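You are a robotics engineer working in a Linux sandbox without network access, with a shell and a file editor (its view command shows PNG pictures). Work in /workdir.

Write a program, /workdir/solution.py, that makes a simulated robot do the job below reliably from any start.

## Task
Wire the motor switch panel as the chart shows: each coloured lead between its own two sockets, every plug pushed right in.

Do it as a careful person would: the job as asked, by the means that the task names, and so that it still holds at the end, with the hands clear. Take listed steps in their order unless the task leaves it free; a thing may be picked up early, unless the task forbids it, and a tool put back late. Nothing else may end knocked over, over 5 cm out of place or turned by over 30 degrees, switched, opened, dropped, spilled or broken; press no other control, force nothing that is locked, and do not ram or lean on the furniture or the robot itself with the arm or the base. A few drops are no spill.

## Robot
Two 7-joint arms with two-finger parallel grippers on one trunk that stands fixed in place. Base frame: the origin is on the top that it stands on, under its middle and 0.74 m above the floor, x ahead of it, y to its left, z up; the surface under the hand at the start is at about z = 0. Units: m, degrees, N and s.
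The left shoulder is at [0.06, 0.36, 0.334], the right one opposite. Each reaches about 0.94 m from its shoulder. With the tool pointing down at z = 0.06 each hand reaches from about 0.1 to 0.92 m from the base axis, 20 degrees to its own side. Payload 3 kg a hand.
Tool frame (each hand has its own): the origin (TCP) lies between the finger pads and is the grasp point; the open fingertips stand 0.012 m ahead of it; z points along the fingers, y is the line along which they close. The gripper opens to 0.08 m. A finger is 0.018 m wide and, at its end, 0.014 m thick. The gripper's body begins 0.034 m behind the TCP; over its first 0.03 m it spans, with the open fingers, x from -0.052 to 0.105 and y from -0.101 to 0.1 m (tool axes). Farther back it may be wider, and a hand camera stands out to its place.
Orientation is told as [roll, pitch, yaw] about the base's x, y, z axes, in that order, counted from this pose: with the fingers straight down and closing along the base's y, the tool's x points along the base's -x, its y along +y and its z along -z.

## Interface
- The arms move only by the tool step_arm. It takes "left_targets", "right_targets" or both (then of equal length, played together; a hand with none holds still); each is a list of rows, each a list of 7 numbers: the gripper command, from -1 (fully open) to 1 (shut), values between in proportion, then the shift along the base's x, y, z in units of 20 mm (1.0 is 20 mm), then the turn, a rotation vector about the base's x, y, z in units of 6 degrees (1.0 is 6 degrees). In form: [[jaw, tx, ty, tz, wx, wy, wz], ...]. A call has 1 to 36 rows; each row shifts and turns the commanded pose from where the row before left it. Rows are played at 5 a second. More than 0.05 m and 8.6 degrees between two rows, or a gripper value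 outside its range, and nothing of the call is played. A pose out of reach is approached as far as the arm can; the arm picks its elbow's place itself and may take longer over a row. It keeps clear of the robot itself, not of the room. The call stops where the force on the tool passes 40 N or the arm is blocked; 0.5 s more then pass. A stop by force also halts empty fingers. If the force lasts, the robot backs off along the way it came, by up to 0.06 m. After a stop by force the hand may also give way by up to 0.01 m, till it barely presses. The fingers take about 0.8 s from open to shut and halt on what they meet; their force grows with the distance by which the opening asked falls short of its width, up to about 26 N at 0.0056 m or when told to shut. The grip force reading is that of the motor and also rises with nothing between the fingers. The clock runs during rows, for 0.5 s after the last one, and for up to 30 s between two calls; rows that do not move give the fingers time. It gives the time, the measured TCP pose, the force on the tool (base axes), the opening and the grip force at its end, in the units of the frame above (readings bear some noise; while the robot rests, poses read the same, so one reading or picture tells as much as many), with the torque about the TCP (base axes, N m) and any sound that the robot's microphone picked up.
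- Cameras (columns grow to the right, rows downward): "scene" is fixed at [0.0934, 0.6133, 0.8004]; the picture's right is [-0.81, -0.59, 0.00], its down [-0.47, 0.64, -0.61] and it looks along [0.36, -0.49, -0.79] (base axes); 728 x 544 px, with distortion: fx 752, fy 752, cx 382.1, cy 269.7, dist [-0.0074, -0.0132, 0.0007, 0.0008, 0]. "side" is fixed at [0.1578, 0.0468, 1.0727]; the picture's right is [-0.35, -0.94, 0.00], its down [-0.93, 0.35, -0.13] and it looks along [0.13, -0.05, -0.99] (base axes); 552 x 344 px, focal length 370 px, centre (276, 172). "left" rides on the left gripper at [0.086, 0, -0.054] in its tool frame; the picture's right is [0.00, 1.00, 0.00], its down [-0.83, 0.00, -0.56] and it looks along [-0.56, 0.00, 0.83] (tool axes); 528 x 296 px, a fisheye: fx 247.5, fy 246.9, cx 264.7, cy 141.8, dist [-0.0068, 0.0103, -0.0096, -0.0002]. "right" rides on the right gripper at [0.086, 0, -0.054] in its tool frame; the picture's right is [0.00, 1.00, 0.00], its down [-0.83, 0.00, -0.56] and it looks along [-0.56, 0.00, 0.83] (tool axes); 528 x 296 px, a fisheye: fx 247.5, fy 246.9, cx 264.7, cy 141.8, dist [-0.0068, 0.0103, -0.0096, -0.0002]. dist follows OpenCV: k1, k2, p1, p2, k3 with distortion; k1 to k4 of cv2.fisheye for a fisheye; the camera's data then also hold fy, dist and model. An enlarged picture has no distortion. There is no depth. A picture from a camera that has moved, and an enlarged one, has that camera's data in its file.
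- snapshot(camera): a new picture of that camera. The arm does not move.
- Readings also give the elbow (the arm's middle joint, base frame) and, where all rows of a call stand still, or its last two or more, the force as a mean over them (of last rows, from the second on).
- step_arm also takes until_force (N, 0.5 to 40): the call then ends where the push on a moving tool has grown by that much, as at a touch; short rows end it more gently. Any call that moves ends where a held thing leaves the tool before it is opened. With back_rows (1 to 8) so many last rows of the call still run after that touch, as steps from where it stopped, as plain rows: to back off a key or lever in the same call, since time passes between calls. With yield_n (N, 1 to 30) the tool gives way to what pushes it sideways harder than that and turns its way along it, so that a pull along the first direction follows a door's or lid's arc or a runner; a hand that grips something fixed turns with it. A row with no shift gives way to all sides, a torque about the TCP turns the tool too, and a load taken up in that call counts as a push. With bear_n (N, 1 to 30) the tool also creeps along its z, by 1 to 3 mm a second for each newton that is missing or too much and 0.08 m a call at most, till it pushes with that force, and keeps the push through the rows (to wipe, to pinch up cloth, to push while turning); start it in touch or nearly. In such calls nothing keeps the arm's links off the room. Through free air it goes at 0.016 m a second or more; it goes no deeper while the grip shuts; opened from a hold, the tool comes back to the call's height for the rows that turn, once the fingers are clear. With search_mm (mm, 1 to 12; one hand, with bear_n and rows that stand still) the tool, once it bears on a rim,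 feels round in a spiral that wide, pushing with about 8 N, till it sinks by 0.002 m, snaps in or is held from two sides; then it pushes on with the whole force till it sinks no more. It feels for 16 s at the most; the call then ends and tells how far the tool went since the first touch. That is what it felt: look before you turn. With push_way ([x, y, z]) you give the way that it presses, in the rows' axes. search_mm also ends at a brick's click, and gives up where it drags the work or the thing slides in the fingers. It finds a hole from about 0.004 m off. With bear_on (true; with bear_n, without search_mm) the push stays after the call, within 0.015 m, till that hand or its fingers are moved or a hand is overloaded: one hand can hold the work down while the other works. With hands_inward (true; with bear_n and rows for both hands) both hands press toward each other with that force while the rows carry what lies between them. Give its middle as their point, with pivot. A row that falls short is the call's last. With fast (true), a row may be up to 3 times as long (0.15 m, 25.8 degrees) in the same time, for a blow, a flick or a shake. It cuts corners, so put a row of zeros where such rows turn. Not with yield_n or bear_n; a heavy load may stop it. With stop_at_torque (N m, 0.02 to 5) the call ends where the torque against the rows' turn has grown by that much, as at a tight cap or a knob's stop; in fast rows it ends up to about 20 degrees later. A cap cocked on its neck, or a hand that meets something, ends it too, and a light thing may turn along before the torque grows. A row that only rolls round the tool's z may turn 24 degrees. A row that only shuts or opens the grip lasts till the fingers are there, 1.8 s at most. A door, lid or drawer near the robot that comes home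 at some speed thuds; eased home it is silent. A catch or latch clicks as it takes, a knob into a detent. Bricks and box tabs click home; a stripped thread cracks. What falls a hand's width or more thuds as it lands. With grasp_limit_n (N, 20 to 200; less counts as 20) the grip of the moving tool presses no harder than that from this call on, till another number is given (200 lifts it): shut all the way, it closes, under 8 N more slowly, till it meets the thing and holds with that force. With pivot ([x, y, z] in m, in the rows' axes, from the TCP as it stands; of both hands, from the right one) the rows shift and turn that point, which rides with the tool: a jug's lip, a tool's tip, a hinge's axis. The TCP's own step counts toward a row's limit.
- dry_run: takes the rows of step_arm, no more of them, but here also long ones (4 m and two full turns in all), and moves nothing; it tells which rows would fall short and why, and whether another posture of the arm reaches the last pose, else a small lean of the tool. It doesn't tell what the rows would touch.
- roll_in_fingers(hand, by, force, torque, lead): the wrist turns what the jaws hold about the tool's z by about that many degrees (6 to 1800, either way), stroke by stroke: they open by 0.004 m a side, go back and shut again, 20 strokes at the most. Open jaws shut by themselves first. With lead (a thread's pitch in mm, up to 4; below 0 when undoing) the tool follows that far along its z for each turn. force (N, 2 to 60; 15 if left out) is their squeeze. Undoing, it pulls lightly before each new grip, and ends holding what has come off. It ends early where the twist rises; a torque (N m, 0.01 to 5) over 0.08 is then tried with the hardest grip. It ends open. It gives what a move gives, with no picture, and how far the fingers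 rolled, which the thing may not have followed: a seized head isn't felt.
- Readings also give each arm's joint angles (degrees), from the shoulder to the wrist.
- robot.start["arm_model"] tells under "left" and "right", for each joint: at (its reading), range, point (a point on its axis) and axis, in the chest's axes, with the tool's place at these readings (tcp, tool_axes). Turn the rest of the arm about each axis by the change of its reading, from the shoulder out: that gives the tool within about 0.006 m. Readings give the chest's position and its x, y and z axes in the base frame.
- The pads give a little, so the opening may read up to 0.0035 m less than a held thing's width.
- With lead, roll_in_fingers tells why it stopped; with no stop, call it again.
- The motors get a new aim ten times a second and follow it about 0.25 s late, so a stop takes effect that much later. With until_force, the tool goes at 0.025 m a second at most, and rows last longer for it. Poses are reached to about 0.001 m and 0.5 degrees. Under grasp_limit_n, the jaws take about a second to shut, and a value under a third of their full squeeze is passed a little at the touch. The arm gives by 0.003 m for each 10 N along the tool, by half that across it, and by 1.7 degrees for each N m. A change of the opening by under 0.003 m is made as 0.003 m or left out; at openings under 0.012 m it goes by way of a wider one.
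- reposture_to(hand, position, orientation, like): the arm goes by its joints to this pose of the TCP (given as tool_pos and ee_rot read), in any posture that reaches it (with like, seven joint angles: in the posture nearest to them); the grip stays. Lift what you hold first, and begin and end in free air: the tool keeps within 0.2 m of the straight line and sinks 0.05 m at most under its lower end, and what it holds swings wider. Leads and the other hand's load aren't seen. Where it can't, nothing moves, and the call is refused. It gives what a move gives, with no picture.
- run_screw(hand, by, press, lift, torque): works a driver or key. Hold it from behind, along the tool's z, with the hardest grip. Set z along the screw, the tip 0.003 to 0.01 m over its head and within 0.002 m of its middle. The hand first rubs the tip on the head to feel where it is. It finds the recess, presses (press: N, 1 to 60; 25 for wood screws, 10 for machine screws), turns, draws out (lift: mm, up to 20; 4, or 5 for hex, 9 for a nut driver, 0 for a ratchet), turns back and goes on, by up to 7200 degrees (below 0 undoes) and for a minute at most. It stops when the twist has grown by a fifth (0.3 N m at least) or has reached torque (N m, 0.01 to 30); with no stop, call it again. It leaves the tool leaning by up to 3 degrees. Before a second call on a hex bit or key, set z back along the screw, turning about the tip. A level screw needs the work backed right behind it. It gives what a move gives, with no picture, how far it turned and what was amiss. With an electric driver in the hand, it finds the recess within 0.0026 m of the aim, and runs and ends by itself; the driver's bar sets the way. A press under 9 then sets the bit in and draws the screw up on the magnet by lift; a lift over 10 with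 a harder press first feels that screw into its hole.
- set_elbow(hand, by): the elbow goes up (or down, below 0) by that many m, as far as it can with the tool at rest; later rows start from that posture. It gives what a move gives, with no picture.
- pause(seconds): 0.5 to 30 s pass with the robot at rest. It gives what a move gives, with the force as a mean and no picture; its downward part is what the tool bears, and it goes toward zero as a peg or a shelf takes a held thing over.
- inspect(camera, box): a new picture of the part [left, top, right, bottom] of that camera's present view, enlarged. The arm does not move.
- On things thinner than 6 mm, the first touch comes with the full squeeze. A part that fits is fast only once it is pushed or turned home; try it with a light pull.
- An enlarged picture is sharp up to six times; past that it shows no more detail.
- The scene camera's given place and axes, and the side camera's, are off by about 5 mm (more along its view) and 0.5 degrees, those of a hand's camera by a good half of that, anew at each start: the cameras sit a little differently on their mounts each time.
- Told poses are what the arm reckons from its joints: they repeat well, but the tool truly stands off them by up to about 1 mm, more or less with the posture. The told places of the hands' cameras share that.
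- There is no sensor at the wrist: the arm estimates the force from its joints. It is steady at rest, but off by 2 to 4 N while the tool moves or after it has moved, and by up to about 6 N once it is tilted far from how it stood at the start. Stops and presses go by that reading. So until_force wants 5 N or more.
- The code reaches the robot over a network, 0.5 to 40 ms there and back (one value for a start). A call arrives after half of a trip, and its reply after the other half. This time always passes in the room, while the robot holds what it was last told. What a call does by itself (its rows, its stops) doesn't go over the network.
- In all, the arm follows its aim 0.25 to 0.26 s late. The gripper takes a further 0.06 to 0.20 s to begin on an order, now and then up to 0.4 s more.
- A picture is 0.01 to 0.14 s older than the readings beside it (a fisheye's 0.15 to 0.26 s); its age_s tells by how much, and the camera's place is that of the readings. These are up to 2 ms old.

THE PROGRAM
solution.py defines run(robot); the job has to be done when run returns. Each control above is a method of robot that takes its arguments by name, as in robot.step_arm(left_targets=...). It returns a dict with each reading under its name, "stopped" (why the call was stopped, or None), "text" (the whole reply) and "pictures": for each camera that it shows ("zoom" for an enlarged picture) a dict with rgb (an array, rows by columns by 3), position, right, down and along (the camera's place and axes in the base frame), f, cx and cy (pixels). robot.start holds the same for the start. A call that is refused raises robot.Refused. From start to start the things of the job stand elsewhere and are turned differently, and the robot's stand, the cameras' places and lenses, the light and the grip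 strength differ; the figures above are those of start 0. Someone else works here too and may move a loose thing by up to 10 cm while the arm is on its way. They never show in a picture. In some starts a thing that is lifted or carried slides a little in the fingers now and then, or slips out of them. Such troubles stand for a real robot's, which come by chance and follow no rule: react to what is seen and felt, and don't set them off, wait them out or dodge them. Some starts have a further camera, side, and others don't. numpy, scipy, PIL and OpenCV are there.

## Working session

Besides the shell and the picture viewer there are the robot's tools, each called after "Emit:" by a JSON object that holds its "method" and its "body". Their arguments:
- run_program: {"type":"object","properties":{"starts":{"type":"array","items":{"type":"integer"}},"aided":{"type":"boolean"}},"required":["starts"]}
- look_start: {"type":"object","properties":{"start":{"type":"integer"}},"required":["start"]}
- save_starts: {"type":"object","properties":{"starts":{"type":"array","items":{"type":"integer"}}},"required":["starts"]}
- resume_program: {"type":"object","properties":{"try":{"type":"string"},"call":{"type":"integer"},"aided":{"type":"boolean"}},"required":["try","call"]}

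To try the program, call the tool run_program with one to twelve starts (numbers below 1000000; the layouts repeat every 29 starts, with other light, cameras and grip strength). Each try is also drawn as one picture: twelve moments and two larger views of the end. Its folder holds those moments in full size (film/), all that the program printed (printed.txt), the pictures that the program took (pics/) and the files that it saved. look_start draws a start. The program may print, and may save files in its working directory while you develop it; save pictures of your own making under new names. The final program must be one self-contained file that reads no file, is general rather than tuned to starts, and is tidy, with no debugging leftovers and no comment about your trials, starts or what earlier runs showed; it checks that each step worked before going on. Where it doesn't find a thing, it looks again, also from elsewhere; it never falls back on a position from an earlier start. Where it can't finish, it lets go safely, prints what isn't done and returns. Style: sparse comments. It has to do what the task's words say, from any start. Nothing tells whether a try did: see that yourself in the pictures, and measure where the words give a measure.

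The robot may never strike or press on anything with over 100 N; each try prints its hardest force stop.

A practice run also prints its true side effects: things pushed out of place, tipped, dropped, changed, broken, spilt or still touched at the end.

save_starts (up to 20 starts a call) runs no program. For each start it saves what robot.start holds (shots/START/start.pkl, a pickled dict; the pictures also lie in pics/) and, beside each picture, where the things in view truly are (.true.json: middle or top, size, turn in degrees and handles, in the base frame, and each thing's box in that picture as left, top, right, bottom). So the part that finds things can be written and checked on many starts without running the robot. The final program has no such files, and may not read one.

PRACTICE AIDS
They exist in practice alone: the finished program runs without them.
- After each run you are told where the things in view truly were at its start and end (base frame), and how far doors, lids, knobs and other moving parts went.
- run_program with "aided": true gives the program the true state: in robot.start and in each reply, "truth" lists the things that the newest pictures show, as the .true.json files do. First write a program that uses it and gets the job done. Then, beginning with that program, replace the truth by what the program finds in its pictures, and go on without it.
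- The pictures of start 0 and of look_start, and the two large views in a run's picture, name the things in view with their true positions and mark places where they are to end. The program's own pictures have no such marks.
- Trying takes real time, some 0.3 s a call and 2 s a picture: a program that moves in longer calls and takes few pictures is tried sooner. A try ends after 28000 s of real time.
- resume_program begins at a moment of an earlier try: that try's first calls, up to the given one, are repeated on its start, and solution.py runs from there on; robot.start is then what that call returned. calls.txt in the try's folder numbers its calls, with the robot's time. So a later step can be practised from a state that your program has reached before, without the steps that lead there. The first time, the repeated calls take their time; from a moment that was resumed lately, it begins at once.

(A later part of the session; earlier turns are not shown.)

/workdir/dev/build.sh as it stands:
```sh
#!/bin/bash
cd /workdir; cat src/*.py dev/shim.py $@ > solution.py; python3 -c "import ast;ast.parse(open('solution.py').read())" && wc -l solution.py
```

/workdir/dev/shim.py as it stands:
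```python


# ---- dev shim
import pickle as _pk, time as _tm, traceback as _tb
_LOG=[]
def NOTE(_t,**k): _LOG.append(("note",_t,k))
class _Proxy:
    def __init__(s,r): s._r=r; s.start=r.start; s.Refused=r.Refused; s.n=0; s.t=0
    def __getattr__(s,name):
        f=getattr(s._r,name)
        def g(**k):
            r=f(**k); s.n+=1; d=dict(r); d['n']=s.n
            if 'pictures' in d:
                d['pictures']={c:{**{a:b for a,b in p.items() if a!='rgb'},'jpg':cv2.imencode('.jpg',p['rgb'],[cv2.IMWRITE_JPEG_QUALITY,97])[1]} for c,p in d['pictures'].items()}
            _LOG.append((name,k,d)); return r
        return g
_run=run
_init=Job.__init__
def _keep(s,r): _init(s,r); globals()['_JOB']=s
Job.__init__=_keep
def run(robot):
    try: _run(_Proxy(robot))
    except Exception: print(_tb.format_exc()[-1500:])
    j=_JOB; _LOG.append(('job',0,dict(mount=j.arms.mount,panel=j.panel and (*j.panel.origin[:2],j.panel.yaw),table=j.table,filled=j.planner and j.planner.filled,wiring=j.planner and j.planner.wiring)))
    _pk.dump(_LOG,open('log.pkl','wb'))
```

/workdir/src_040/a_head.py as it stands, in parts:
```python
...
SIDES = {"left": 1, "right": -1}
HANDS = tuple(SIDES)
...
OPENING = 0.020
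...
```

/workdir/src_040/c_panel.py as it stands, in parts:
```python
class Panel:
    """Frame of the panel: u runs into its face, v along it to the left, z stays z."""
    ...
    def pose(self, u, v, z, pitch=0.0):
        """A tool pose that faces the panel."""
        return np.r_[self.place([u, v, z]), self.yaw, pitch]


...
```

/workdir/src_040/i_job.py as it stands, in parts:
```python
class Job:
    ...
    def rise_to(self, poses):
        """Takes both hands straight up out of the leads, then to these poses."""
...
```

View /workdir/runs/040_start140/film.png

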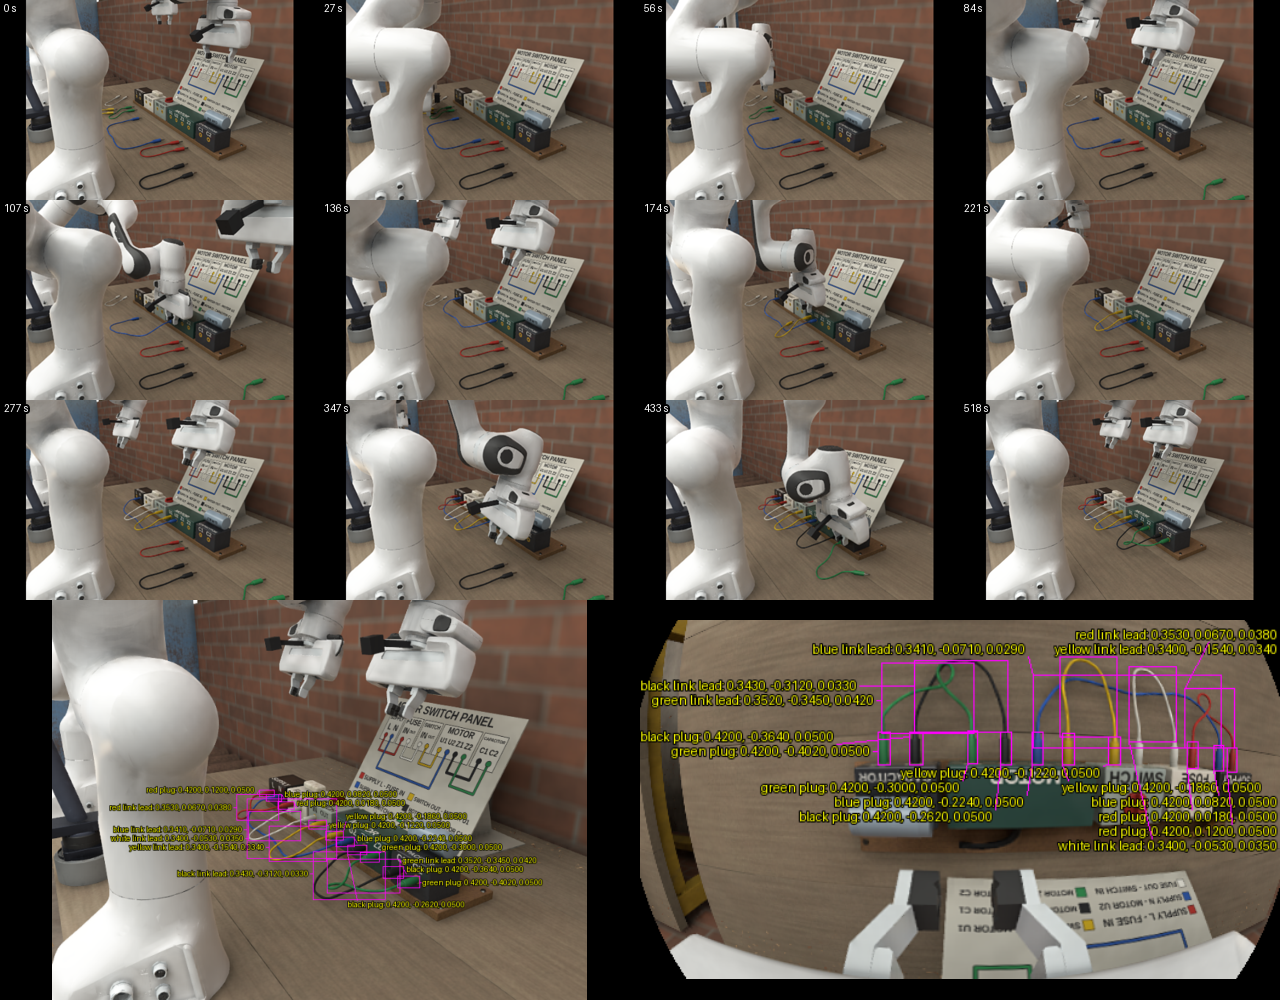

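```bash
cd /workdir; sed -n 290,320p runs/040_start140/calls.txt | tr '\n' ';'; echo; sed -n 314,352p runs/040_start147/calls.txt | tr '\n' ';'; cat > dev/h_stuck.py <<'E'


def _show(name,k,r):
    h='right'
    rows=k.get(h+'_targets'); tot=np.round(np.sum(rows,0)[1:]*[20,20,20,6,6,6]) if rows else k.get('position')
    t=r['text']; extra=[l for l in t.splitlines() if 'reach' in l or 'joint' in l and 'angles' not in l]
    print(name,rows and len(rows),tot,'->',r.get(h+'_tool_pos'),r.get(h+'_ee_rot'),r.get(h+'_joint angles'),'|',' '.join(extra)[:230])
class _Loud:
    def __init__(s,r): s._r=r; s.start=r.start; s.Refused=r.Refused
    def __getattr__(s,name):
        f=getattr(s._r,name)
        def g(**k):
            try: r=f(**k)
            except s.Refused as e: print(name,'refused',str(e)[:200]); raise
            _show(name,k,r); return r
        return g
def run(robot):
    s=robot.start; print(s['right_tool_pos'],s['right_ee_rot'],s['right_joint angles'],s['right_gripper_width'],s['left_tool_pos'],s['right_elbow'])
    job=Job(_Loud(robot)); job.panel=Panel(0.43,-0.141,0); job.arms.opening=dict.fromkeys(HANDS,OPENING)
    for _ in range(TRIES):
        try:
            job.rise_to({hand: job.panel.pose(0.03, side * 0.17, 0.2, 0.42) for hand, side in SIDES.items()}); print('risen'); break
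        except Trouble as t: print('TROUBLE',t)
TRIES=2
E
bash dev/build.sh dev/h_stuck.py; python3 - <<'E'
import pickle
s=pickle.load(open('/workdir/shots/0/start.pkl','rb'))
for j in s['arm_model']['right']['joints'] if 'joints' in s['arm_model']['right'] else s['arm_model']['right']: print(j)
E
```

```text
290 442.5 s dry_run;291 445.8 s step_arm;292 445.8 s snapshot;293 446.5 s dry_run;294 447.4 s step_arm;295 450.0 s step_arm;296 451.1 s step_arm;297 456.2 s step_arm;298 456.2 s inspect;299 457.4 s step_arm;300 457.4 s inspect;301 459.0 s step_arm;302 459.7 s step_arm;303 461.2 s step_arm;304 462.8 s step_arm;305 463.7 s step_arm;306 465.2 s step_arm;307 466.2 s step_arm;308 469.4 s step_arm;309 470.1 s step_arm;310 470.9 s step_arm;311 471.6 s step_arm;312 472.3 s step_arm;313 473.0 s step_arm;314 473.8 s step_arm;315 474.5 s step_arm;316 475.2 s step_arm;317 476.1 s step_arm;318 476.8 s step_arm;319 477.6 s step_arm;320 478.3 s step_arm;
314 497.0 s dry_run;315 500.4 s step_arm;316 500.4 s snapshot;317 501.2 s dry_run;318 502.6 s step_arm;319 505.1 s step_arm;320 506.3 s step_arm;321 509.6 s step_arm;322 514.4 s step_arm;323 520.0 s step_arm;324 520.0 s inspect;325 521.2 s step_arm;326 521.2 s inspect;327 522.8 s step_arm;328 523.6 s step_arm;329 525.1 s step_arm;330 526.6 s step_arm;331 527.8 s step_arm;332 529.2 s step_arm;333 530.2 s step_arm;334 531.8 s step_arm;335 534.9 s step_arm;336 535.6 s step_arm;337 536.4 s step_arm;338 537.3 s step_arm;339 538.1 s step_arm;340 538.8 s step_arm;341 539.6 s step_arm;342 540.3 s step_arm;343 541.1 s step_arm;344 542.4 s step_arm;345 543.1 s step_arm;346 543.9 s step_arm;347 544.6 s step_arm;348 545.4 s step_arm;349 549.4 s reposture_to;350 551.5 s step_arm;351 551.5 s snapshot;352 551.6 s snapshot;1469 solution.py
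at
range
point
axis
slides
tcp
tool_axes
```

Emit:
{"method": "resume_program", "body": {"try": "runs/040_start140", "call": 307}}

```text
start 140: the program ran to its end; ended at 476 s after 10 calls; force stops 0; side effects: none; picture: runs/041_start140/film.png
truly, at the start (base frame, m): yellow link lead middle [0.215, 0.132, 0.003]; yellow plug middle [0.3, 0.121, 0.006], turned -113.0 degrees; yellow plug middle [0.282, 0.079, 0.006], turned -113.0 degrees; green link lead middle [0.303, 0.062, 0.003]; green plug middle [0.382, 0.102, 0.006], turned -99.0 degrees; green plug middle [0.375, 0.057, 0.006], turned -99.0 degrees; blue link lead middle [0.24, -0.139, 0.003]; blue plug middle [0.351, -0.041, 0.006], turned -95.0 degrees; blue plug middle [0.332, -0.255, 0.006], turned -95.0 degrees; red link lead middle [0.293, -0.303, 0.003]; red plug middle [0.378, -0.299, 0.006], turned -103.0 degrees; red plug middle [0.368, -0.343, 0.006], turned -103.0 degrees; black link lead middle [0.228, -0.432, 0.003]; black plug middle [0.313, -0.418, 0.006], turned -96.0 degrees; black plug middle [0.308, -0.464, 0.006], turned -96.0 degrees; white link lead middle [0.342, 0.222, 0.003]
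truly, at the end (base frame, m): yellow link lead middle [0.34, -0.154, 0.034]; yellow plug middle [0.42, -0.122, 0.05], turned -90.0 degrees; yellow plug middle [0.42, -0.186, 0.05], turned -90.0 degrees; green link lead middle [0.352, -0.345, 0.042]; green plug middle [0.42, -0.402, 0.05], turned -91.0 degrees; green plug middle [0.42, -0.3, 0.05], turned -90.0 degrees; blue link lead middle [0.341, -0.071, 0.029]; blue plug middle [0.42, 0.082, 0.05], turned -90.0 degrees; blue plug middle [0.42, -0.224, 0.05], turned -90.0 degrees; red link lead middle [0.353, 0.067, 0.038]; red plug middle [0.42, 0.018, 0.05], turned -91.0 degrees; red plug middle [0.42, 0.12, 0.05], turned -90.0 degrees; black link lead middle [0.343, -0.312, 0.033]; black plug middle [0.42, -0.262, 0.05], turned -90.0 degrees; black plug middle [0.42, -0.364, 0.05], turned -90.0 degrees; white link lead middle [0.34, -0.053, 0.035]
8, 151.2, -113.1, -33.0, 118.8] | right hand out of reach, approached as far as the arm can: row 1 (row 1: joint 6, 7 at its end (1 is at the shoulder); short by 0.026 m and 1.0 degrees) right joints allow a turn about the tool's z of: [0.0, -360.0]
step_arm 15 [63. -9. 70. -0. 35. -0.] -> [0.3969, -0.3018, 0.1303] [0.2, -11.0, 0.4] [82.3, 29.8, -86.8, 151.2, -113.1, -33.0, 118.9] | right hand out of reach, approached as far as the arm can: row 1 (row 1: joint 6, 7 at its end (1 is at the shoulder); short by 0.016 m and 6.0 degrees) left joints allow a turn about the tool's z of: [240.0, -200.0] right joints 
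TROUBLE a motion was stopped: out of reach
step_arm 14 [63. -9. 70. -0. 35. -0.] -> [0.3964, -0.303, 0.1301] [0.4, -10.6, 0.3] [81.7, 29.9, -86.5, 151.0, -113.3, -33.6, 118.9] | right hand out of reach, approached as far as the arm can: row 1 (row 1: joint 6, 7 at its end (1 is at the shoulder); short by 0.01 m and 6.0 degrees) left joints allow a turn about the tool's z of: [240.0, -190.0] right joints a
step_arm 5 [-36.   0. 170.  -1.  28.  -0.] -> [0.3963, -0.303, 0.13] [0.5, -10.6, 0.4] [81.5, 29.9, -86.4, 151.0, -113.3, -33.6, 118.8] | right hand out of reach, approached as far as the arm can: row 1 (row 1: joint 6, 7 at its end (1 is at the shoulder); short by 0.034 m and 6.0 degrees) right joints allow a turn about the tool's z of: [0.0, -360.0]
step_arm 4 [-36.   0. 170.  -1.  11.  -0.] -> [0.3955, -0.3044, 0.1324] [0.7, -10.7, 0.7] [81.9, 29.2, -87.2, 151.3, -113.6, -33.5, 118.0] | right hand out of reach, approached as far as the arm can: row 1 (row 1: joint 6, 7 at its end (1 is at the shoulder); short by 0.042 m and 3.0 degrees) right joints allow a turn about the tool's z of: [0.0, -360.0]
step_arm 4 [-36.   0. 168.  -1.  -6.  -0.] -> [0.3922, -0.3047, 0.14] [0.6, -11.9, 0.7] [86.2, 28.4, -91.7, 152.5, -114.2, -32.9, 118.2] | right hand out of reach, approached as far as the arm can: row 1 (row 1: joint 6, 7 at its end (1 is at the shoulder); short by 0.034 m and 1.0 degrees) right joints allow a turn about the tool's z of: [0.0, -360.0]
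step_arm 13 [68. -6. 60. -1. 36. -1.] -> [0.3924, -0.3048, 0.14] [0.5, -11.8, 0.8] [86.2, 28.5, -91.7, 152.5, -114.3, -33.0, 118.3] | right hand out of reach, approached as far as the arm can: row 1 (row 1: joint 6, 7 at its end (1 is at the shoulder); short by 0.015 m and 6.0 degrees) left joints allow a turn about the tool's z of: [250.0, -190.0] right joints 
TROUBLE a motion was stopped: out of reach
```

```bash
cd /workdir; cp tmp/final_040.py solution.py; python3 - <<'E'
import pickle
s=pickle.load(open('/workdir/shots/0/start.pkl','rb'))
print(s['arm_model']['right']['range'])
E
```

```text
[[-164.0, 164.0], [-99.0, 99.0], [-164.0, 164.0], [6.0, 174.0], [-164.0, 164.0], [-33.0, 179.0], [-209.0, 119.0]]
```

```bash
cd /workdir && cp tmp/final_040.py solution.py && wc solution.py && ls src && cat src/i_job.py
```

```text
 1412  8781 72773 solution.py
a_head.py
b_calib.py
c_panel.py
d_chart.py
e_leads.py
f_survey.py
g_arms.py
h_plan.py
i_job.py
class Job:
    def __init__(self, robot):
        self.arms = Arms(robot)
        self.panel, self.planner = None, None
        self.table, self.proud = {}, {}
        self.move, self.carrying = None, None

    def calibrate(self):
        arms, unsure = self.arms, list(HANDS)
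        for x, pitch in ((0.37, 0.25), (0.40, 0.55), (0.34, 0.0)):
            arms.play({hand: [np.array([x, side * 0.24, 0.27, 0, pitch])] for hand, side in SIDES.items()}, settle=2)
            for hand in list(unsure):
                view = arms.view(hand)
                self.table[hand] = table_colour(view)
                *error, quality = mount_error(view, *arms.frame(hand))
                if quality > 0.5:
                    arms.mount[hand] = np.array(error)
                    unsure.remove(hand)
            if not unsure:
                return
        print("Going on without calibration of these hand cameras:", ", ".join(unsure))

    def locate_panel(self):
        views = []
        for x, y in ((0.35, 0.0), (0.35, 0.14), (0.35, -0.14), (0.42, 0.0)):
            self.arms.play({hand: [eased(hand, np.array([x, y + side * 0.19, 0.17, 0, -0.14]))]
                            for hand, side in SIDES.items()}, settle=2)
            views += [self.arms.view(hand) for hand in HANDS]
            self.panel = find_panel(views)
            if self.panel:
                return
        raise Trouble("the panel's sockets were not found")

    def locate_chart(self):
        self.arms.opening = dict.fromkeys(HANDS, OPENING)
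        for hand, u, v, z in (("right", -0.02, -0.06, 0.27), ("left", -0.02, 0.08, 0.27), ("right", 0.0, -0.2, 0.3),
                              ("left", 0.0, 0.2, 0.3), ("right", -0.08, 0.0, 0.32)):
            self.arms.play({hand: [self.panel.pose(u, v, z, -0.55)], other(hand): [aside(other(hand))]}, settle=2)
            wiring = read_chart(self.arms.view(hand), self.panel)
            if wiring:
                self.planner = Planner(self.panel, wiring)
                return
        raise Trouble("the chart could not be read")

    def look(self, hands, solids):
        hidden = solids + [solid for hand in hands for solid in self.arms.fingers(hand)]
        return Survey(self.panel, [self.arms.view(hand) for hand in hands], hidden)

    def unwind(self, hand):
        """Gets an arm that is stuck at the end of its joints up into free air and into an easy posture."""
        arms = self.arms
        for pitch in (0.3, 0.0, -0.3):
            u, v, z = self.panel.local(arms.aim[hand][:3])
            if z < 0.27:
                arms.play({hand: [np.r_[self.panel.place([min(u, -0.07), v, 0.3]), arms.aim[hand][3], pitch]]})
        if arms.aim[hand][2] > 0.17 and arms.is_twisted(hand):
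            arms.reposture(hand, np.array([0.36, SIDES[hand] * 0.3, 0.35, 0.0, 0.0]))

    def rise_to(self, poses):
        """Takes both hands straight up out of the leads, then to these poses."""
        arms, paths = self.arms, {}
        for hand, pose in poses.items():
            heights = [z for z in (0.09, 0.15) if z > arms.aim[hand][2] + 0.01]
            paths[hand] = [eased(hand, arms.shifted(hand, (z - arms.aim[hand][2]) * UP)) for z in heights] + [pose]
        try:
            arms.move(paths, settle=2)
        except Trouble:
            for hand in HANDS:
                self.unwind(hand)
            arms.move({hand: [pose] for hand, pose in poses.items()}, settle=2)

    def survey(self, attempt):
        """Looks down on the whole table with both hands; later attempts stand elsewhere."""
        du, spread, z = ((0, 0.25, 0.30), (0.07, 0.36, 0.30), (-0.02, 0.17, 0.34))[attempt % 3]
        u = max(-0.07, 0.35 - self.panel.origin[0]) + du
        self.rise_to({hand: self.panel.pose(u, side * spread, z, 0.42) for hand, side in SIDES.items()})
        survey = self.look(HANDS, board_solids(self.panel) + housing_solids(self.panel, self.planner.filled))
        for hand in filter(self.arms.is_twisted, HANDS):
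            self.arms.reposture(hand, self.arms.aim[hand])
        return survey

    def audit(self):
        """Sees from close above which plugs are in their sockets, and which of them stand proud."""
        arms, panel, planner = self.arms, self.panel, self.planner
        self.rise_to({hand: panel.pose(0.03, side * 0.17, 0.2, 0.42) for hand, side in SIDES.items()})
        survey, self.proud = self.look(HANDS, []), {}
        for hand, view, maps in zip(HANDS, survey.views, survey.maps):
            depths = {}
            for colour, socket in ((c, s) for c in COLOURS for s in planner.wiring[c] if SIDES[hand] * SOCKETS[s] > 0):
                plug, score = find_seated_plug(view, maps[colour], panel, SOCKETS[socket])
                planner.filled.pop(socket, None)
                if score > 0.4:
                    planner.filled[socket] = colour
                    corner = np.clip(view.project(plug[:3]) - [48, 30], 0, np.array(view.rgb.shape[1::-1]) - [96, 72])
                    zoom = arms.view(hand, np.r_[corner, corner + [96, 72]].astype(int).tolist())
                    depths[socket] = panel.local(fit_seated_plug(zoom, plug)[:3])[0] + TIP
                NOTE('seat', socket=socket, score=score, rough=plug, depth=depths.get(socket))
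            self.proud.update(shortfalls(depths))
        arms.sounds.clear()

    def first_in_reach(self, options):
        """The cheapest of these moves that the arms can do, or None."""
        graspable, refusals = {}, 0
        for cost, move in sorted((option for option in options if option[0] < np.inf), key=first):
            to_grasp, to_goal = self.planner.route(move)
            idle, key = {other(move.hand): [aside(other(move.hand))]}, (move.hand, *to_grasp[-2])
            if graspable.get(key) is False:
                continue
            if self.arms.can_reach({move.hand: to_grasp + to_goal, **idle}):
                NOTE('plan', colour=move.colour, park=move.socket is None, hand=move.hand, plug=move.hold.pose, grasp=move.grasp, goal=move.goal, socket=move.socket, kind=move.hold.kind, side=move.hold.side, cost=cost, run_in=move.hold.run_in)
                return move
            if key not in graspable:
                graspable[key] = self.arms.can_reach({move.hand: to_grasp + to_goal[:4], **idle})
            refusals += 1
            if refusals > 100:
                break
        return None

    def choose(self, survey, attempt):
        """The next move. Other leads get their turn once attempts keep failing."""
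        for colour, park in self.planner.agenda(survey)[:1 + attempt // 2]:
            move = self.first_in_reach(self.planner.moves(survey, colour, park))
            if move:
                return move
        raise Trouble("no lead is in sight and in reach")

    def approach(self, move):
        self.move = move
        self.arms.move({move.hand: approach_path(move), other(move.hand): [aside(other(move.hand))]}, settle=2)

    def look_closer(self, move):
        """The move again, planned from right above what is to be gripped."""
        near, known = self.look([move.hand], housing_solids(self.panel, self.planner.filled)), move.hold.pose
        poses = near.plugs(move.colour) if move.hold.kind == "plug" else near.cable_spots(move.colour)
        poses = [p for p in poses if np.linalg.norm(p[:2] - known[:2]) < 0.02 and abs(wrap(p[3] - known[3])) < 0.6]
        if not poses:
            raise Trouble(f"the {move.colour} lead is no longer where it was")
        pose, planner = min(poses, key=lambda p: np.linalg.norm(p[:2] - known[:2])), self.planner
        holds = planner.plug_holds(near, move.colour, pose) if move.hold.kind == "plug" else [(0, Hold("cable", pose))]
        ways = [(base + cost, way) for base, hold in holds
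                for cost, way in planner.ways(move.colour, hold._replace(side=move.hold.side), move.goals, [move.hand])]
        better = self.first_in_reach(way for way in ways if abs(way[1].grasp[3] - move.grasp[3]) < 2)
        if not better:
            raise Trouble(f"there is no room for the hand at the {move.colour} lead")
        return better

    def pick(self, move):
        """Takes hold of the lead; returns the plug's middle and direction in tool axes."""
        arms, hand, grasp = self.arms, move.hand, move.grasp
        arms.opening[hand] = opening_for(wrap(grasp[3] - move.hold.pose[3]))
        down = landing(move.hold, grasp)
        arms.move({hand: [eased(hand, down + [0, 0, z, 0, 0]) for z in (0.07, 0.048)]}, step=0.025)
        down += np.r_[arms.lag(hand), 0, 0]
        arms.play({hand: [down + [0, 0, 0.015, 0, 0], down]}, step=0.005, until_force=10)
        if move.hold.run_in and arms.frame(hand)[0][2] < grasp[2] + 0.0012:
            slide = move.hold.run_in * unit(move.hold.pose[3]) + 0.001 * UP
            arms.play({hand: [arms.shifted(hand, 0.001 * UP), arms.shifted(hand, slide)]}, step=0.005, until_force=10)
        miss = arms.frame(hand)[0] - grasp[:3]
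        if miss[2] > 0.0012 + 0.001 * bool(move.hold.run_in) or np.linalg.norm(miss[:2]) > 0.005:
            raise Trouble(f"the fingers met something beside the {move.colour} lead")
        arms.grip(hand, 0.0)
        self.check_grip(move)
        position, axes = arms.frame(hand)
        return [1, 0, 1] * (np.array([move.hold.pose[:3] - position, unit(grasp[3])]) @ axes)

    def check_grip(self, move):
        low, high = (0.0015, 0.008) if move.hold.kind == "cable" else (0.009, 0.013)
        if not low < self.arms.width(move.hand) < high:
            raise Trouble(f"the {move.colour} lead is not between the pads")

    def push(self, hand, distance, **options):
        """Aims the hand that far toward the panel from where it is; the arm's give turns the excess into force."""
        shift = (distance - self.arms.lag(hand) @ self.panel.inward) * self.panel.inward
        self.arms.play({hand: [self.arms.shifted(hand, shift)]}, step=0.004, **options)

    def line_up(self, move, held):
        """Measures plug and ring in one picture and brings the pin before the hole; returns its tip in tool axes."""
        arms, panel, hand = self.arms, self.panel, move.hand
        view, (position, axes) = arms.view(hand, HELD_BOX), arms.frame(hand)
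        direction = axes @ held[1]
        expected = np.r_[position + axes @ held[0], np.arctan2(direction[1], direction[0]), np.arcsin(direction[2])]
        arms.play({hand: [arms.shifted(hand, 0.014 * UP)]}, step=0.01, settle=1)
        plug, quality = fit_held_plug(view, arms.view(hand, HELD_BOX), expected)
        ring, clarity = fit_ring(view, goldness(view, self.table[hand]), panel, SOCKETS[move.socket])
        NOTE('fit', hand=hand, colour=move.colour, socket=move.socket, plug=plug, quality=quality, ring=ring, clarity=clarity, held=held, frame=(position, axes))
        tip = (plug[:3] + TIP * plug_axis(plug) - position) @ axes
        if -tip[0] < 0.022:
            raise Trouble(f"the {move.colour} plug is held too near its pin")

        def pose(depth, pitch):
            return np.r_[ring + depth * panel.inward - attitude(panel.yaw, pitch) @ tip, panel.yaw, pitch]

        level = move.goal[4] + plug[4]
        pitches = [p for p in level + np.linspace(-0.06, 0.06, 9) if self.planner.hand_is_clear(pose(TIP - FRONT, p))]
        if quality < 0.2 or clarity < 0.08 or not pitches:
            raise Trouble(f"the {move.colour} plug cannot be lined up with its socket")
        arms.move({hand: [pose(-0.004, min(pitches, key=lambda p: abs(p - level)))]}, step=0.01, settle=1)
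        position, axes = arms.frame(hand)
        error = ring - position - axes @ tip
        error -= (error @ panel.inward) * panel.inward
        if np.linalg.norm(error) > 0.0004:
            arms.move({hand: [arms.shifted(hand, error)]})
        return tip

    def push_home(self, move, tip):
        """Pushes the pin in, feeling for the hole if need be; returns whether the plug snapped home."""
        arms, hand = self.arms, move.hand

        def depth():
            position, axes = arms.frame(hand)
            return self.panel.local(position + axes @ tip)[0]

        arms.sounds.discard("snap")
        self.push(hand, 0.011 - depth(), settle=1, until_force=13)
        NOTE('enter', depth=depth())
        if depth() < 0.005:
            arms.play({hand: []}, settle=5, bear_n=14, search_mm=5, push_way=self.panel.inward.tolist())
            NOTE('search', depth=depth())
        for force in (21, 25, 34):
            if not 0.005 < depth() < 0.024 or "snap" in arms.sounds:
                break
            if force == 25 and depth() > 0.008:
                # A plug that is askew in the grip jams; let go, it lines up with its socket.
                self.push(hand, -0.0005)
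                arms.grip(hand, OPENING)
                arms.grip(hand, 0.0)
                self.check_grip(move)
            self.push(hand, max(TIP - FRONT - depth(), 0) + force / STIFFNESS, settle=1, until_force=33)
            NOTE('push', depth=depth(), snapped="snap" in arms.sounds)
        home = "snap" in arms.sounds
        if home and -arms.force(hand) @ self.panel.inward < 14:
            # The snap comes just short of the bottom.
            self.push(hand, 18 / STIFFNESS, settle=1, until_force=25)
            NOTE('firm', depth=depth(), force=arms.force(hand))
        self.push(hand, -0.0005 if home else -0.008 - depth())
        return home

    def insert(self, move, held):
        for _ in range(2):
            self.check_grip(move)
            if self.push_home(move, self.line_up(move, held)):
                self.planner.filled[move.socket] = move.colour
                return
            self.arms.move({move.hand: [move.goal]}, step=0.01, settle=2)
        raise Trouble(f"the {move.colour} plug did not go home")

    def let_go(self, hand):
        self.carrying = None
        self.arms.grip(hand, max(self.arms.opening[hand], OPENING))
        self.arms.play({hand: [self.arms.shifted(hand, 0.035 * UP)]}, step=0.018)

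    def touch_down(self, hand, pose):
        if self.arms.play({hand: [pose]}, step=0.005, until_force=6):
            self.arms.play({hand: [self.arms.shifted(hand, 0.003 * UP)]})

    def hoist(self, move, lift, transfer):
        """Carries a hanging lead, with gentle changes of speed and a rest so that it does not swing."""
        arms, hand = self.arms, move.hand
        if move.hold.kind == "plug":
            self.planner.hung_by[move.colour] = move.hold.side
        arms.move({hand: lift}, step=0.04, smooth=5)
        self.check_grip(move)
        if arms.is_twisted(hand):
            arms.reposture(hand, lift[-1])
            arms.play({hand: []}, settle=20)
        arms.move({hand: transfer}, step=0.04, settle=10, smooth=5)
        self.check_grip(move)

    def carry_out(self, move):
        arms, planner, hand = self.arms, self.planner, move.hand
        self.approach(move)
        if move.hold.kind != "seated":
            move = self.move = self.look_closer(move)
        held = self.pick(move)
        self.carrying = hand
        planner.tries[move.colour, move.hold.kind] += 1
        planner.tries[move.colour, "park"] += move.socket is None
        if move.hold.kind == "seated":
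            planner.tries[move.hold.source, "seated"] += 1
            del planner.filled[move.hold.source]
            self.push(hand, -0.035)
            self.check_grip(move)
            arms.sounds.clear()
        lift, transfer, last = planner.carry_legs(move, arms.aim[hand])
        if lift:
            self.hoist(move, lift, transfer)
        arms.move({hand: last}, step=0.025, settle=0 if move.socket is None else 2)
        if move.socket is None:
            self.check_grip(move)
            self.touch_down(hand, move.goal)
        else:
            self.insert(move, held)
        self.let_go(hand)

    def press_again(self, socket):
        """Grips a plug that stands proud and pushes it the rest of the way."""
        planner, gap = self.planner, self.proud[socket]
        planner.tries[socket, "press"] += 1
        hold = planner.seated_hold(socket, TIP - FRONT - gap)
        move = self.first_in_reach(planner.ways(planner.filled[socket], hold, [Goal(0, -TIP, SOCKETS[socket], socket)]))
        if not move:
            raise Trouble(f"the {planner.filled[socket]} plug that stands proud is out of reach")
        self.approach(move)
        self.pick(move)
        self.push(move.hand, gap + 22 / STIFFNESS, settle=2, until_force=28)
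        self.push(move.hand, -0.0005)
        self.let_go(move.hand)

    def set_down(self, hand):
        """Lowers what is carried onto the table in front of the panel; returns whether there was a way."""
        arms = self.arms
        u, v, z = self.panel.local(arms.aim[hand][:3])
        for spot in product((min(u, -0.11), -0.075), (v, v - 0.06, v + 0.06, 0.0)):
            path = [eased(hand, self.panel.pose(*at, arms.aim[hand][4]))
                    for at in ((spot[0], v, z), (*spot, max(z, 0.085)), (*spot, 0.05))]
            if arms.can_reach({hand: path}):
                arms.play({hand: path}, step=0.025)
                self.touch_down(hand, arms.shifted(hand, -0.032 * UP))
                return True
        return False

    def recover(self):
        """Sets down whatever is carried and opens the hands."""
        arms, hand = self.arms, self.carrying
        if hand and arms.width(hand) > 0.0015 and not self.set_down(hand) and arms.aim[hand][2] > 0.1:
            self.unwind(hand)
            self.set_down(hand)
        for hand in HANDS:
            if arms.opening[hand] == 0:
                self.let_go(hand)

    def is_wired(self):
        return len(self.planner.filled) == len(SOCKETS)

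    def advance(self, failures):
        """Does the next step; returns whether there is nothing left to do."""
        if self.is_wired() or failures % 3 == 2 or "pop" in self.arms.sounds:
            self.audit()
            for socket in self.proud:
                if self.planner.tries[socket, "press"] < 3:
                    self.press_again(socket)
                    return False
            if self.is_wired():
                return True
        self.carry_out(self.choose(self.survey(failures), failures))
        return False

    def work(self):
        self.calibrate()
        self.locate_panel()
        self.locate_chart()
        failures = 0
        for _ in range(90):
            self.move = None
            try:
                if self.advance(failures):
                    return
                failures = 0
            except (Trouble, self.arms.robot.Refused) as trouble:
                print("Trying again:", trouble)
                NOTE('trouble', text=str(trouble))
                self.planner.misses += [self.move] if self.move else []
                self.recover()
                failures += 1
                if failures > 11:
                    break
        raise Trouble("too many attempts failed")

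    def withdraw(self):
        for hand in HANDS:
            self.arms.play({hand: [self.arms.shifted(hand, max(0.3 - self.arms.aim[hand][2], 0) * UP)]})

    def left_undone(self):
        if self.planner is None:
            return ["no lead is wired"]
        return ([f"the {colour} lead is not wired" for colour in COLOURS if self.planner.free_sockets(colour)]
                + [f"a {self.planner.filled.get(socket)} plug may not be right in" for socket in self.proud])


def run(robot):
    job = Job(robot)
    try:
        job.work()
    except (Trouble, robot.Refused) as trouble:
        print("Giving up:", trouble)
    job.withdraw()
    undone = job.left_undone()
    print("Not done: " + "; ".join(undone) if undone else "All six leads are wired and every plug is right in.")
```

```bash
cd /workdir && cat dev/h_stuck.py && cat runs/041_start140/printed.txt | cut -c1-900 | head -80
```

```text
def _show(name,k,r):
    h='right'
    rows=k.get(h+'_targets'); tot=np.round(np.sum(rows,0)[1:]*[20,20,20,6,6,6]) if rows else k.get('position')
    t=r['text']; extra=[l for l in t.splitlines() if 'reach' in l or 'joint' in l and 'angles' not in l]
    print(name,rows and len(rows),tot,'->',r.get(h+'_tool_pos'),r.get(h+'_ee_rot'),r.get(h+'_joint angles'),'|',' '.join(extra)[:230])
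class _Loud:
    def __init__(s,r): s._r=r; s.start=r.start; s.Refused=r.Refused
    def __getattr__(s,name):
        f=getattr(s._r,name)
        def g(**k):
            try: r=f(**k)
            except s.Refused as e: print(name,'refused',str(e)[:200]); raise
            _show(name,k,r); return r
        return g
def run(robot):
    s=robot.start; print(s['right_tool_pos'],s['right_ee_rot'],s['right_joint angles'],s['right_gripper_width'],s['left_tool_pos'],s['right_elbow'])
    job=Job(_Loud(robot)); job.panel=Panel(0.43,-0.141,0); job.arms.opening=dict.fromkeys(HANDS,OPENING)
    for _ in range(TRIES):
        try:
            job.rise_to({hand: job.panel.pose(0.03, side * 0.17, 0.2, 0.42) for hand, side in SIDES.items()}); print('risen'); break
        except Trouble as t: print('TROUBLE',t)
TRIES=2
[0.4019, -0.2993, 0.0938] [0.0, -15.9, 0.1] [-37.0, 5.7, 31.3, 159.6, -99.5, 1.3, 93.1] 0.0198 [0.3202, 0.6387, 0.3329] [0.1669, -0.387, 0.642]
step_arm 17 [ 58. -12. 106.  -0.  40.  -0.] -> [0.4024, -0.2991, 0.1171] [0.0, -10.3, 0.0] [77.6, 30.9, -81.3, 150.0, -110.8, -32.7, 118.1] | right hand out of reach, approached as far as the arm can: row 2 (row 2: joint 6, 7 at its end (1 is at the shoulder); short by 0.015 m and 4.0 degrees) left joints allow a turn about the tool's z of: [230.0, -210.0] right joints 
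step_arm 5 [-42.   0. 183.   0.  27.   0.] -> [0.4016, -0.3003, 0.1179] [0.0, -10.3, -0.1] [77.8, 30.7, -81.7, 150.2, -111.0, -32.7, 118.1] | right hand out of reach, approached as far as the arm can: row 1 (row 1: joint 6, 7 at its end (1 is at the shoulder); short by 0.036 m and 5.0 degrees) right joints allow a turn about the tool's z of: [0.0, -360.0]
step_arm 5 [-42.   0. 182.   0.  10.   0.] -> [0.4001, -0.3008, 0.1202] [0.0, -10.3, 0.4] [78.5, 30.5, -82.5, 150.4, -111.6, -32.8, 118.0] | right hand out of reach, approached as far as the arm can: row 1 (row 1: joint 6, 7 at its end (1 is at the shoulder); short by 0.035 m and 2.0 degrees) right joints allow a turn about the tool's z of: [0.0, -360.0]
step_arm 5 [-40.   0. 180.   0.  -7.   0.] -> [0.3969, -0.302, 0.1304] [0.2, -11.0, 0.4] [82.3, 29.7, -86.8, 151.2, -113.1, -33.0, 118.8] | right hand out of reach, approached as far as the arm can: row 1 (row 1: joint 6, 7 at its end (1 is at the shoulder); short by 0.026 m and 1.0 degrees) right joints allow a turn about the tool's z of: [0.0, -360.0]
step_arm 15 [63. -9. 70. -0. 35. -0.] -> [0.3969, -0.3018, 0.1303] [0.2, -11.0, 0.4] [82.3, 29.8, -86.8, 151.2, -113.1, -33.0, 118.9] | right hand out of reach, approached as far as the arm can: row 1 (row 1: joint 6, 7 at its end (1 is at the shoulder); short by 0.016 m and 6.0 degrees) left joints allow a turn about the tool's z of: [240.0, -200.0] right joints 
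TROUBLE a motion was stopped: out of reach
step_arm 14 [63. -9. 70. -0. 35. -0.] -> [0.3964, -0.303, 0.1301] [0.4, -10.6, 0.3] [81.7, 29.9, -86.5, 151.0, -113.3, -33.6, 118.9] | right hand out of reach, approached as far as the arm can: row 1 (row 1: joint 6, 7 at its end (1 is at the shoulder); short by 0.01 m and 6.0 degrees) left joints allow a turn about the tool's z of: [240.0, -190.0] right joints a
step_arm 5 [-36.   0. 170.  -1.  28.  -0.] -> [0.3963, -0.303, 0.13] [0.5, -10.6, 0.4] [81.5, 29.9, -86.4, 151.0, -113.3, -33.6, 118.8] | right hand out of reach, approached as far as the arm can: row 1 (row 1: joint 6, 7 at its end (1 is at the shoulder); short by 0.034 m and 6.0 degrees) right joints allow a turn about the tool's z of: [0.0, -360.0]
step_arm 4 [-36.   0. 170.  -1.  11.  -0.] -> [0.3955, -0.3044, 0.1324] [0.7, -10.7, 0.7] [81.9, 29.2, -87.2, 151.3, -113.6, -33.5, 118.0] | right hand out of reach, approached as far as the arm can: row 1 (row 1: joint 6, 7 at its end (1 is at the shoulder); short by 0.042 m and 3.0 degrees) right joints allow a turn about the tool's z of: [0.0, -360.0]
step_arm 4 [-36.   0. 168.  -1.  -6.  -0.] -> [0.3922, -0.3047, 0.14] [0.6, -11.9, 0.7] [86.2, 28.4, -91.7, 152.5, -114.2, -32.9, 118.2] | right hand out of reach, approached as far as the arm can: row 1 (row 1: joint 6, 7 at its end (1 is at the shoulder); short by 0.034 m and 1.0 degrees) right joints allow a turn about the tool's z of: [0.0, -360.0]
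step_arm 13 [68. -6. 60. -1. 36. -1.] -> [0.3924, -0.3048, 0.14] [0.5, -11.8, 0.8] [86.2, 28.5, -91.7, 152.5, -114.3, -33.0, 118.3] | right hand out of reach, approached as far as the arm can: row 1 (row 1: joint 6, 7 at its end (1 is at the shoulder); short by 0.015 m and 6.0 degrees) left joints allow a turn about the tool's z of: [250.0, -190.0] right joints 
TROUBLE a motion was stopped: out of reach
```

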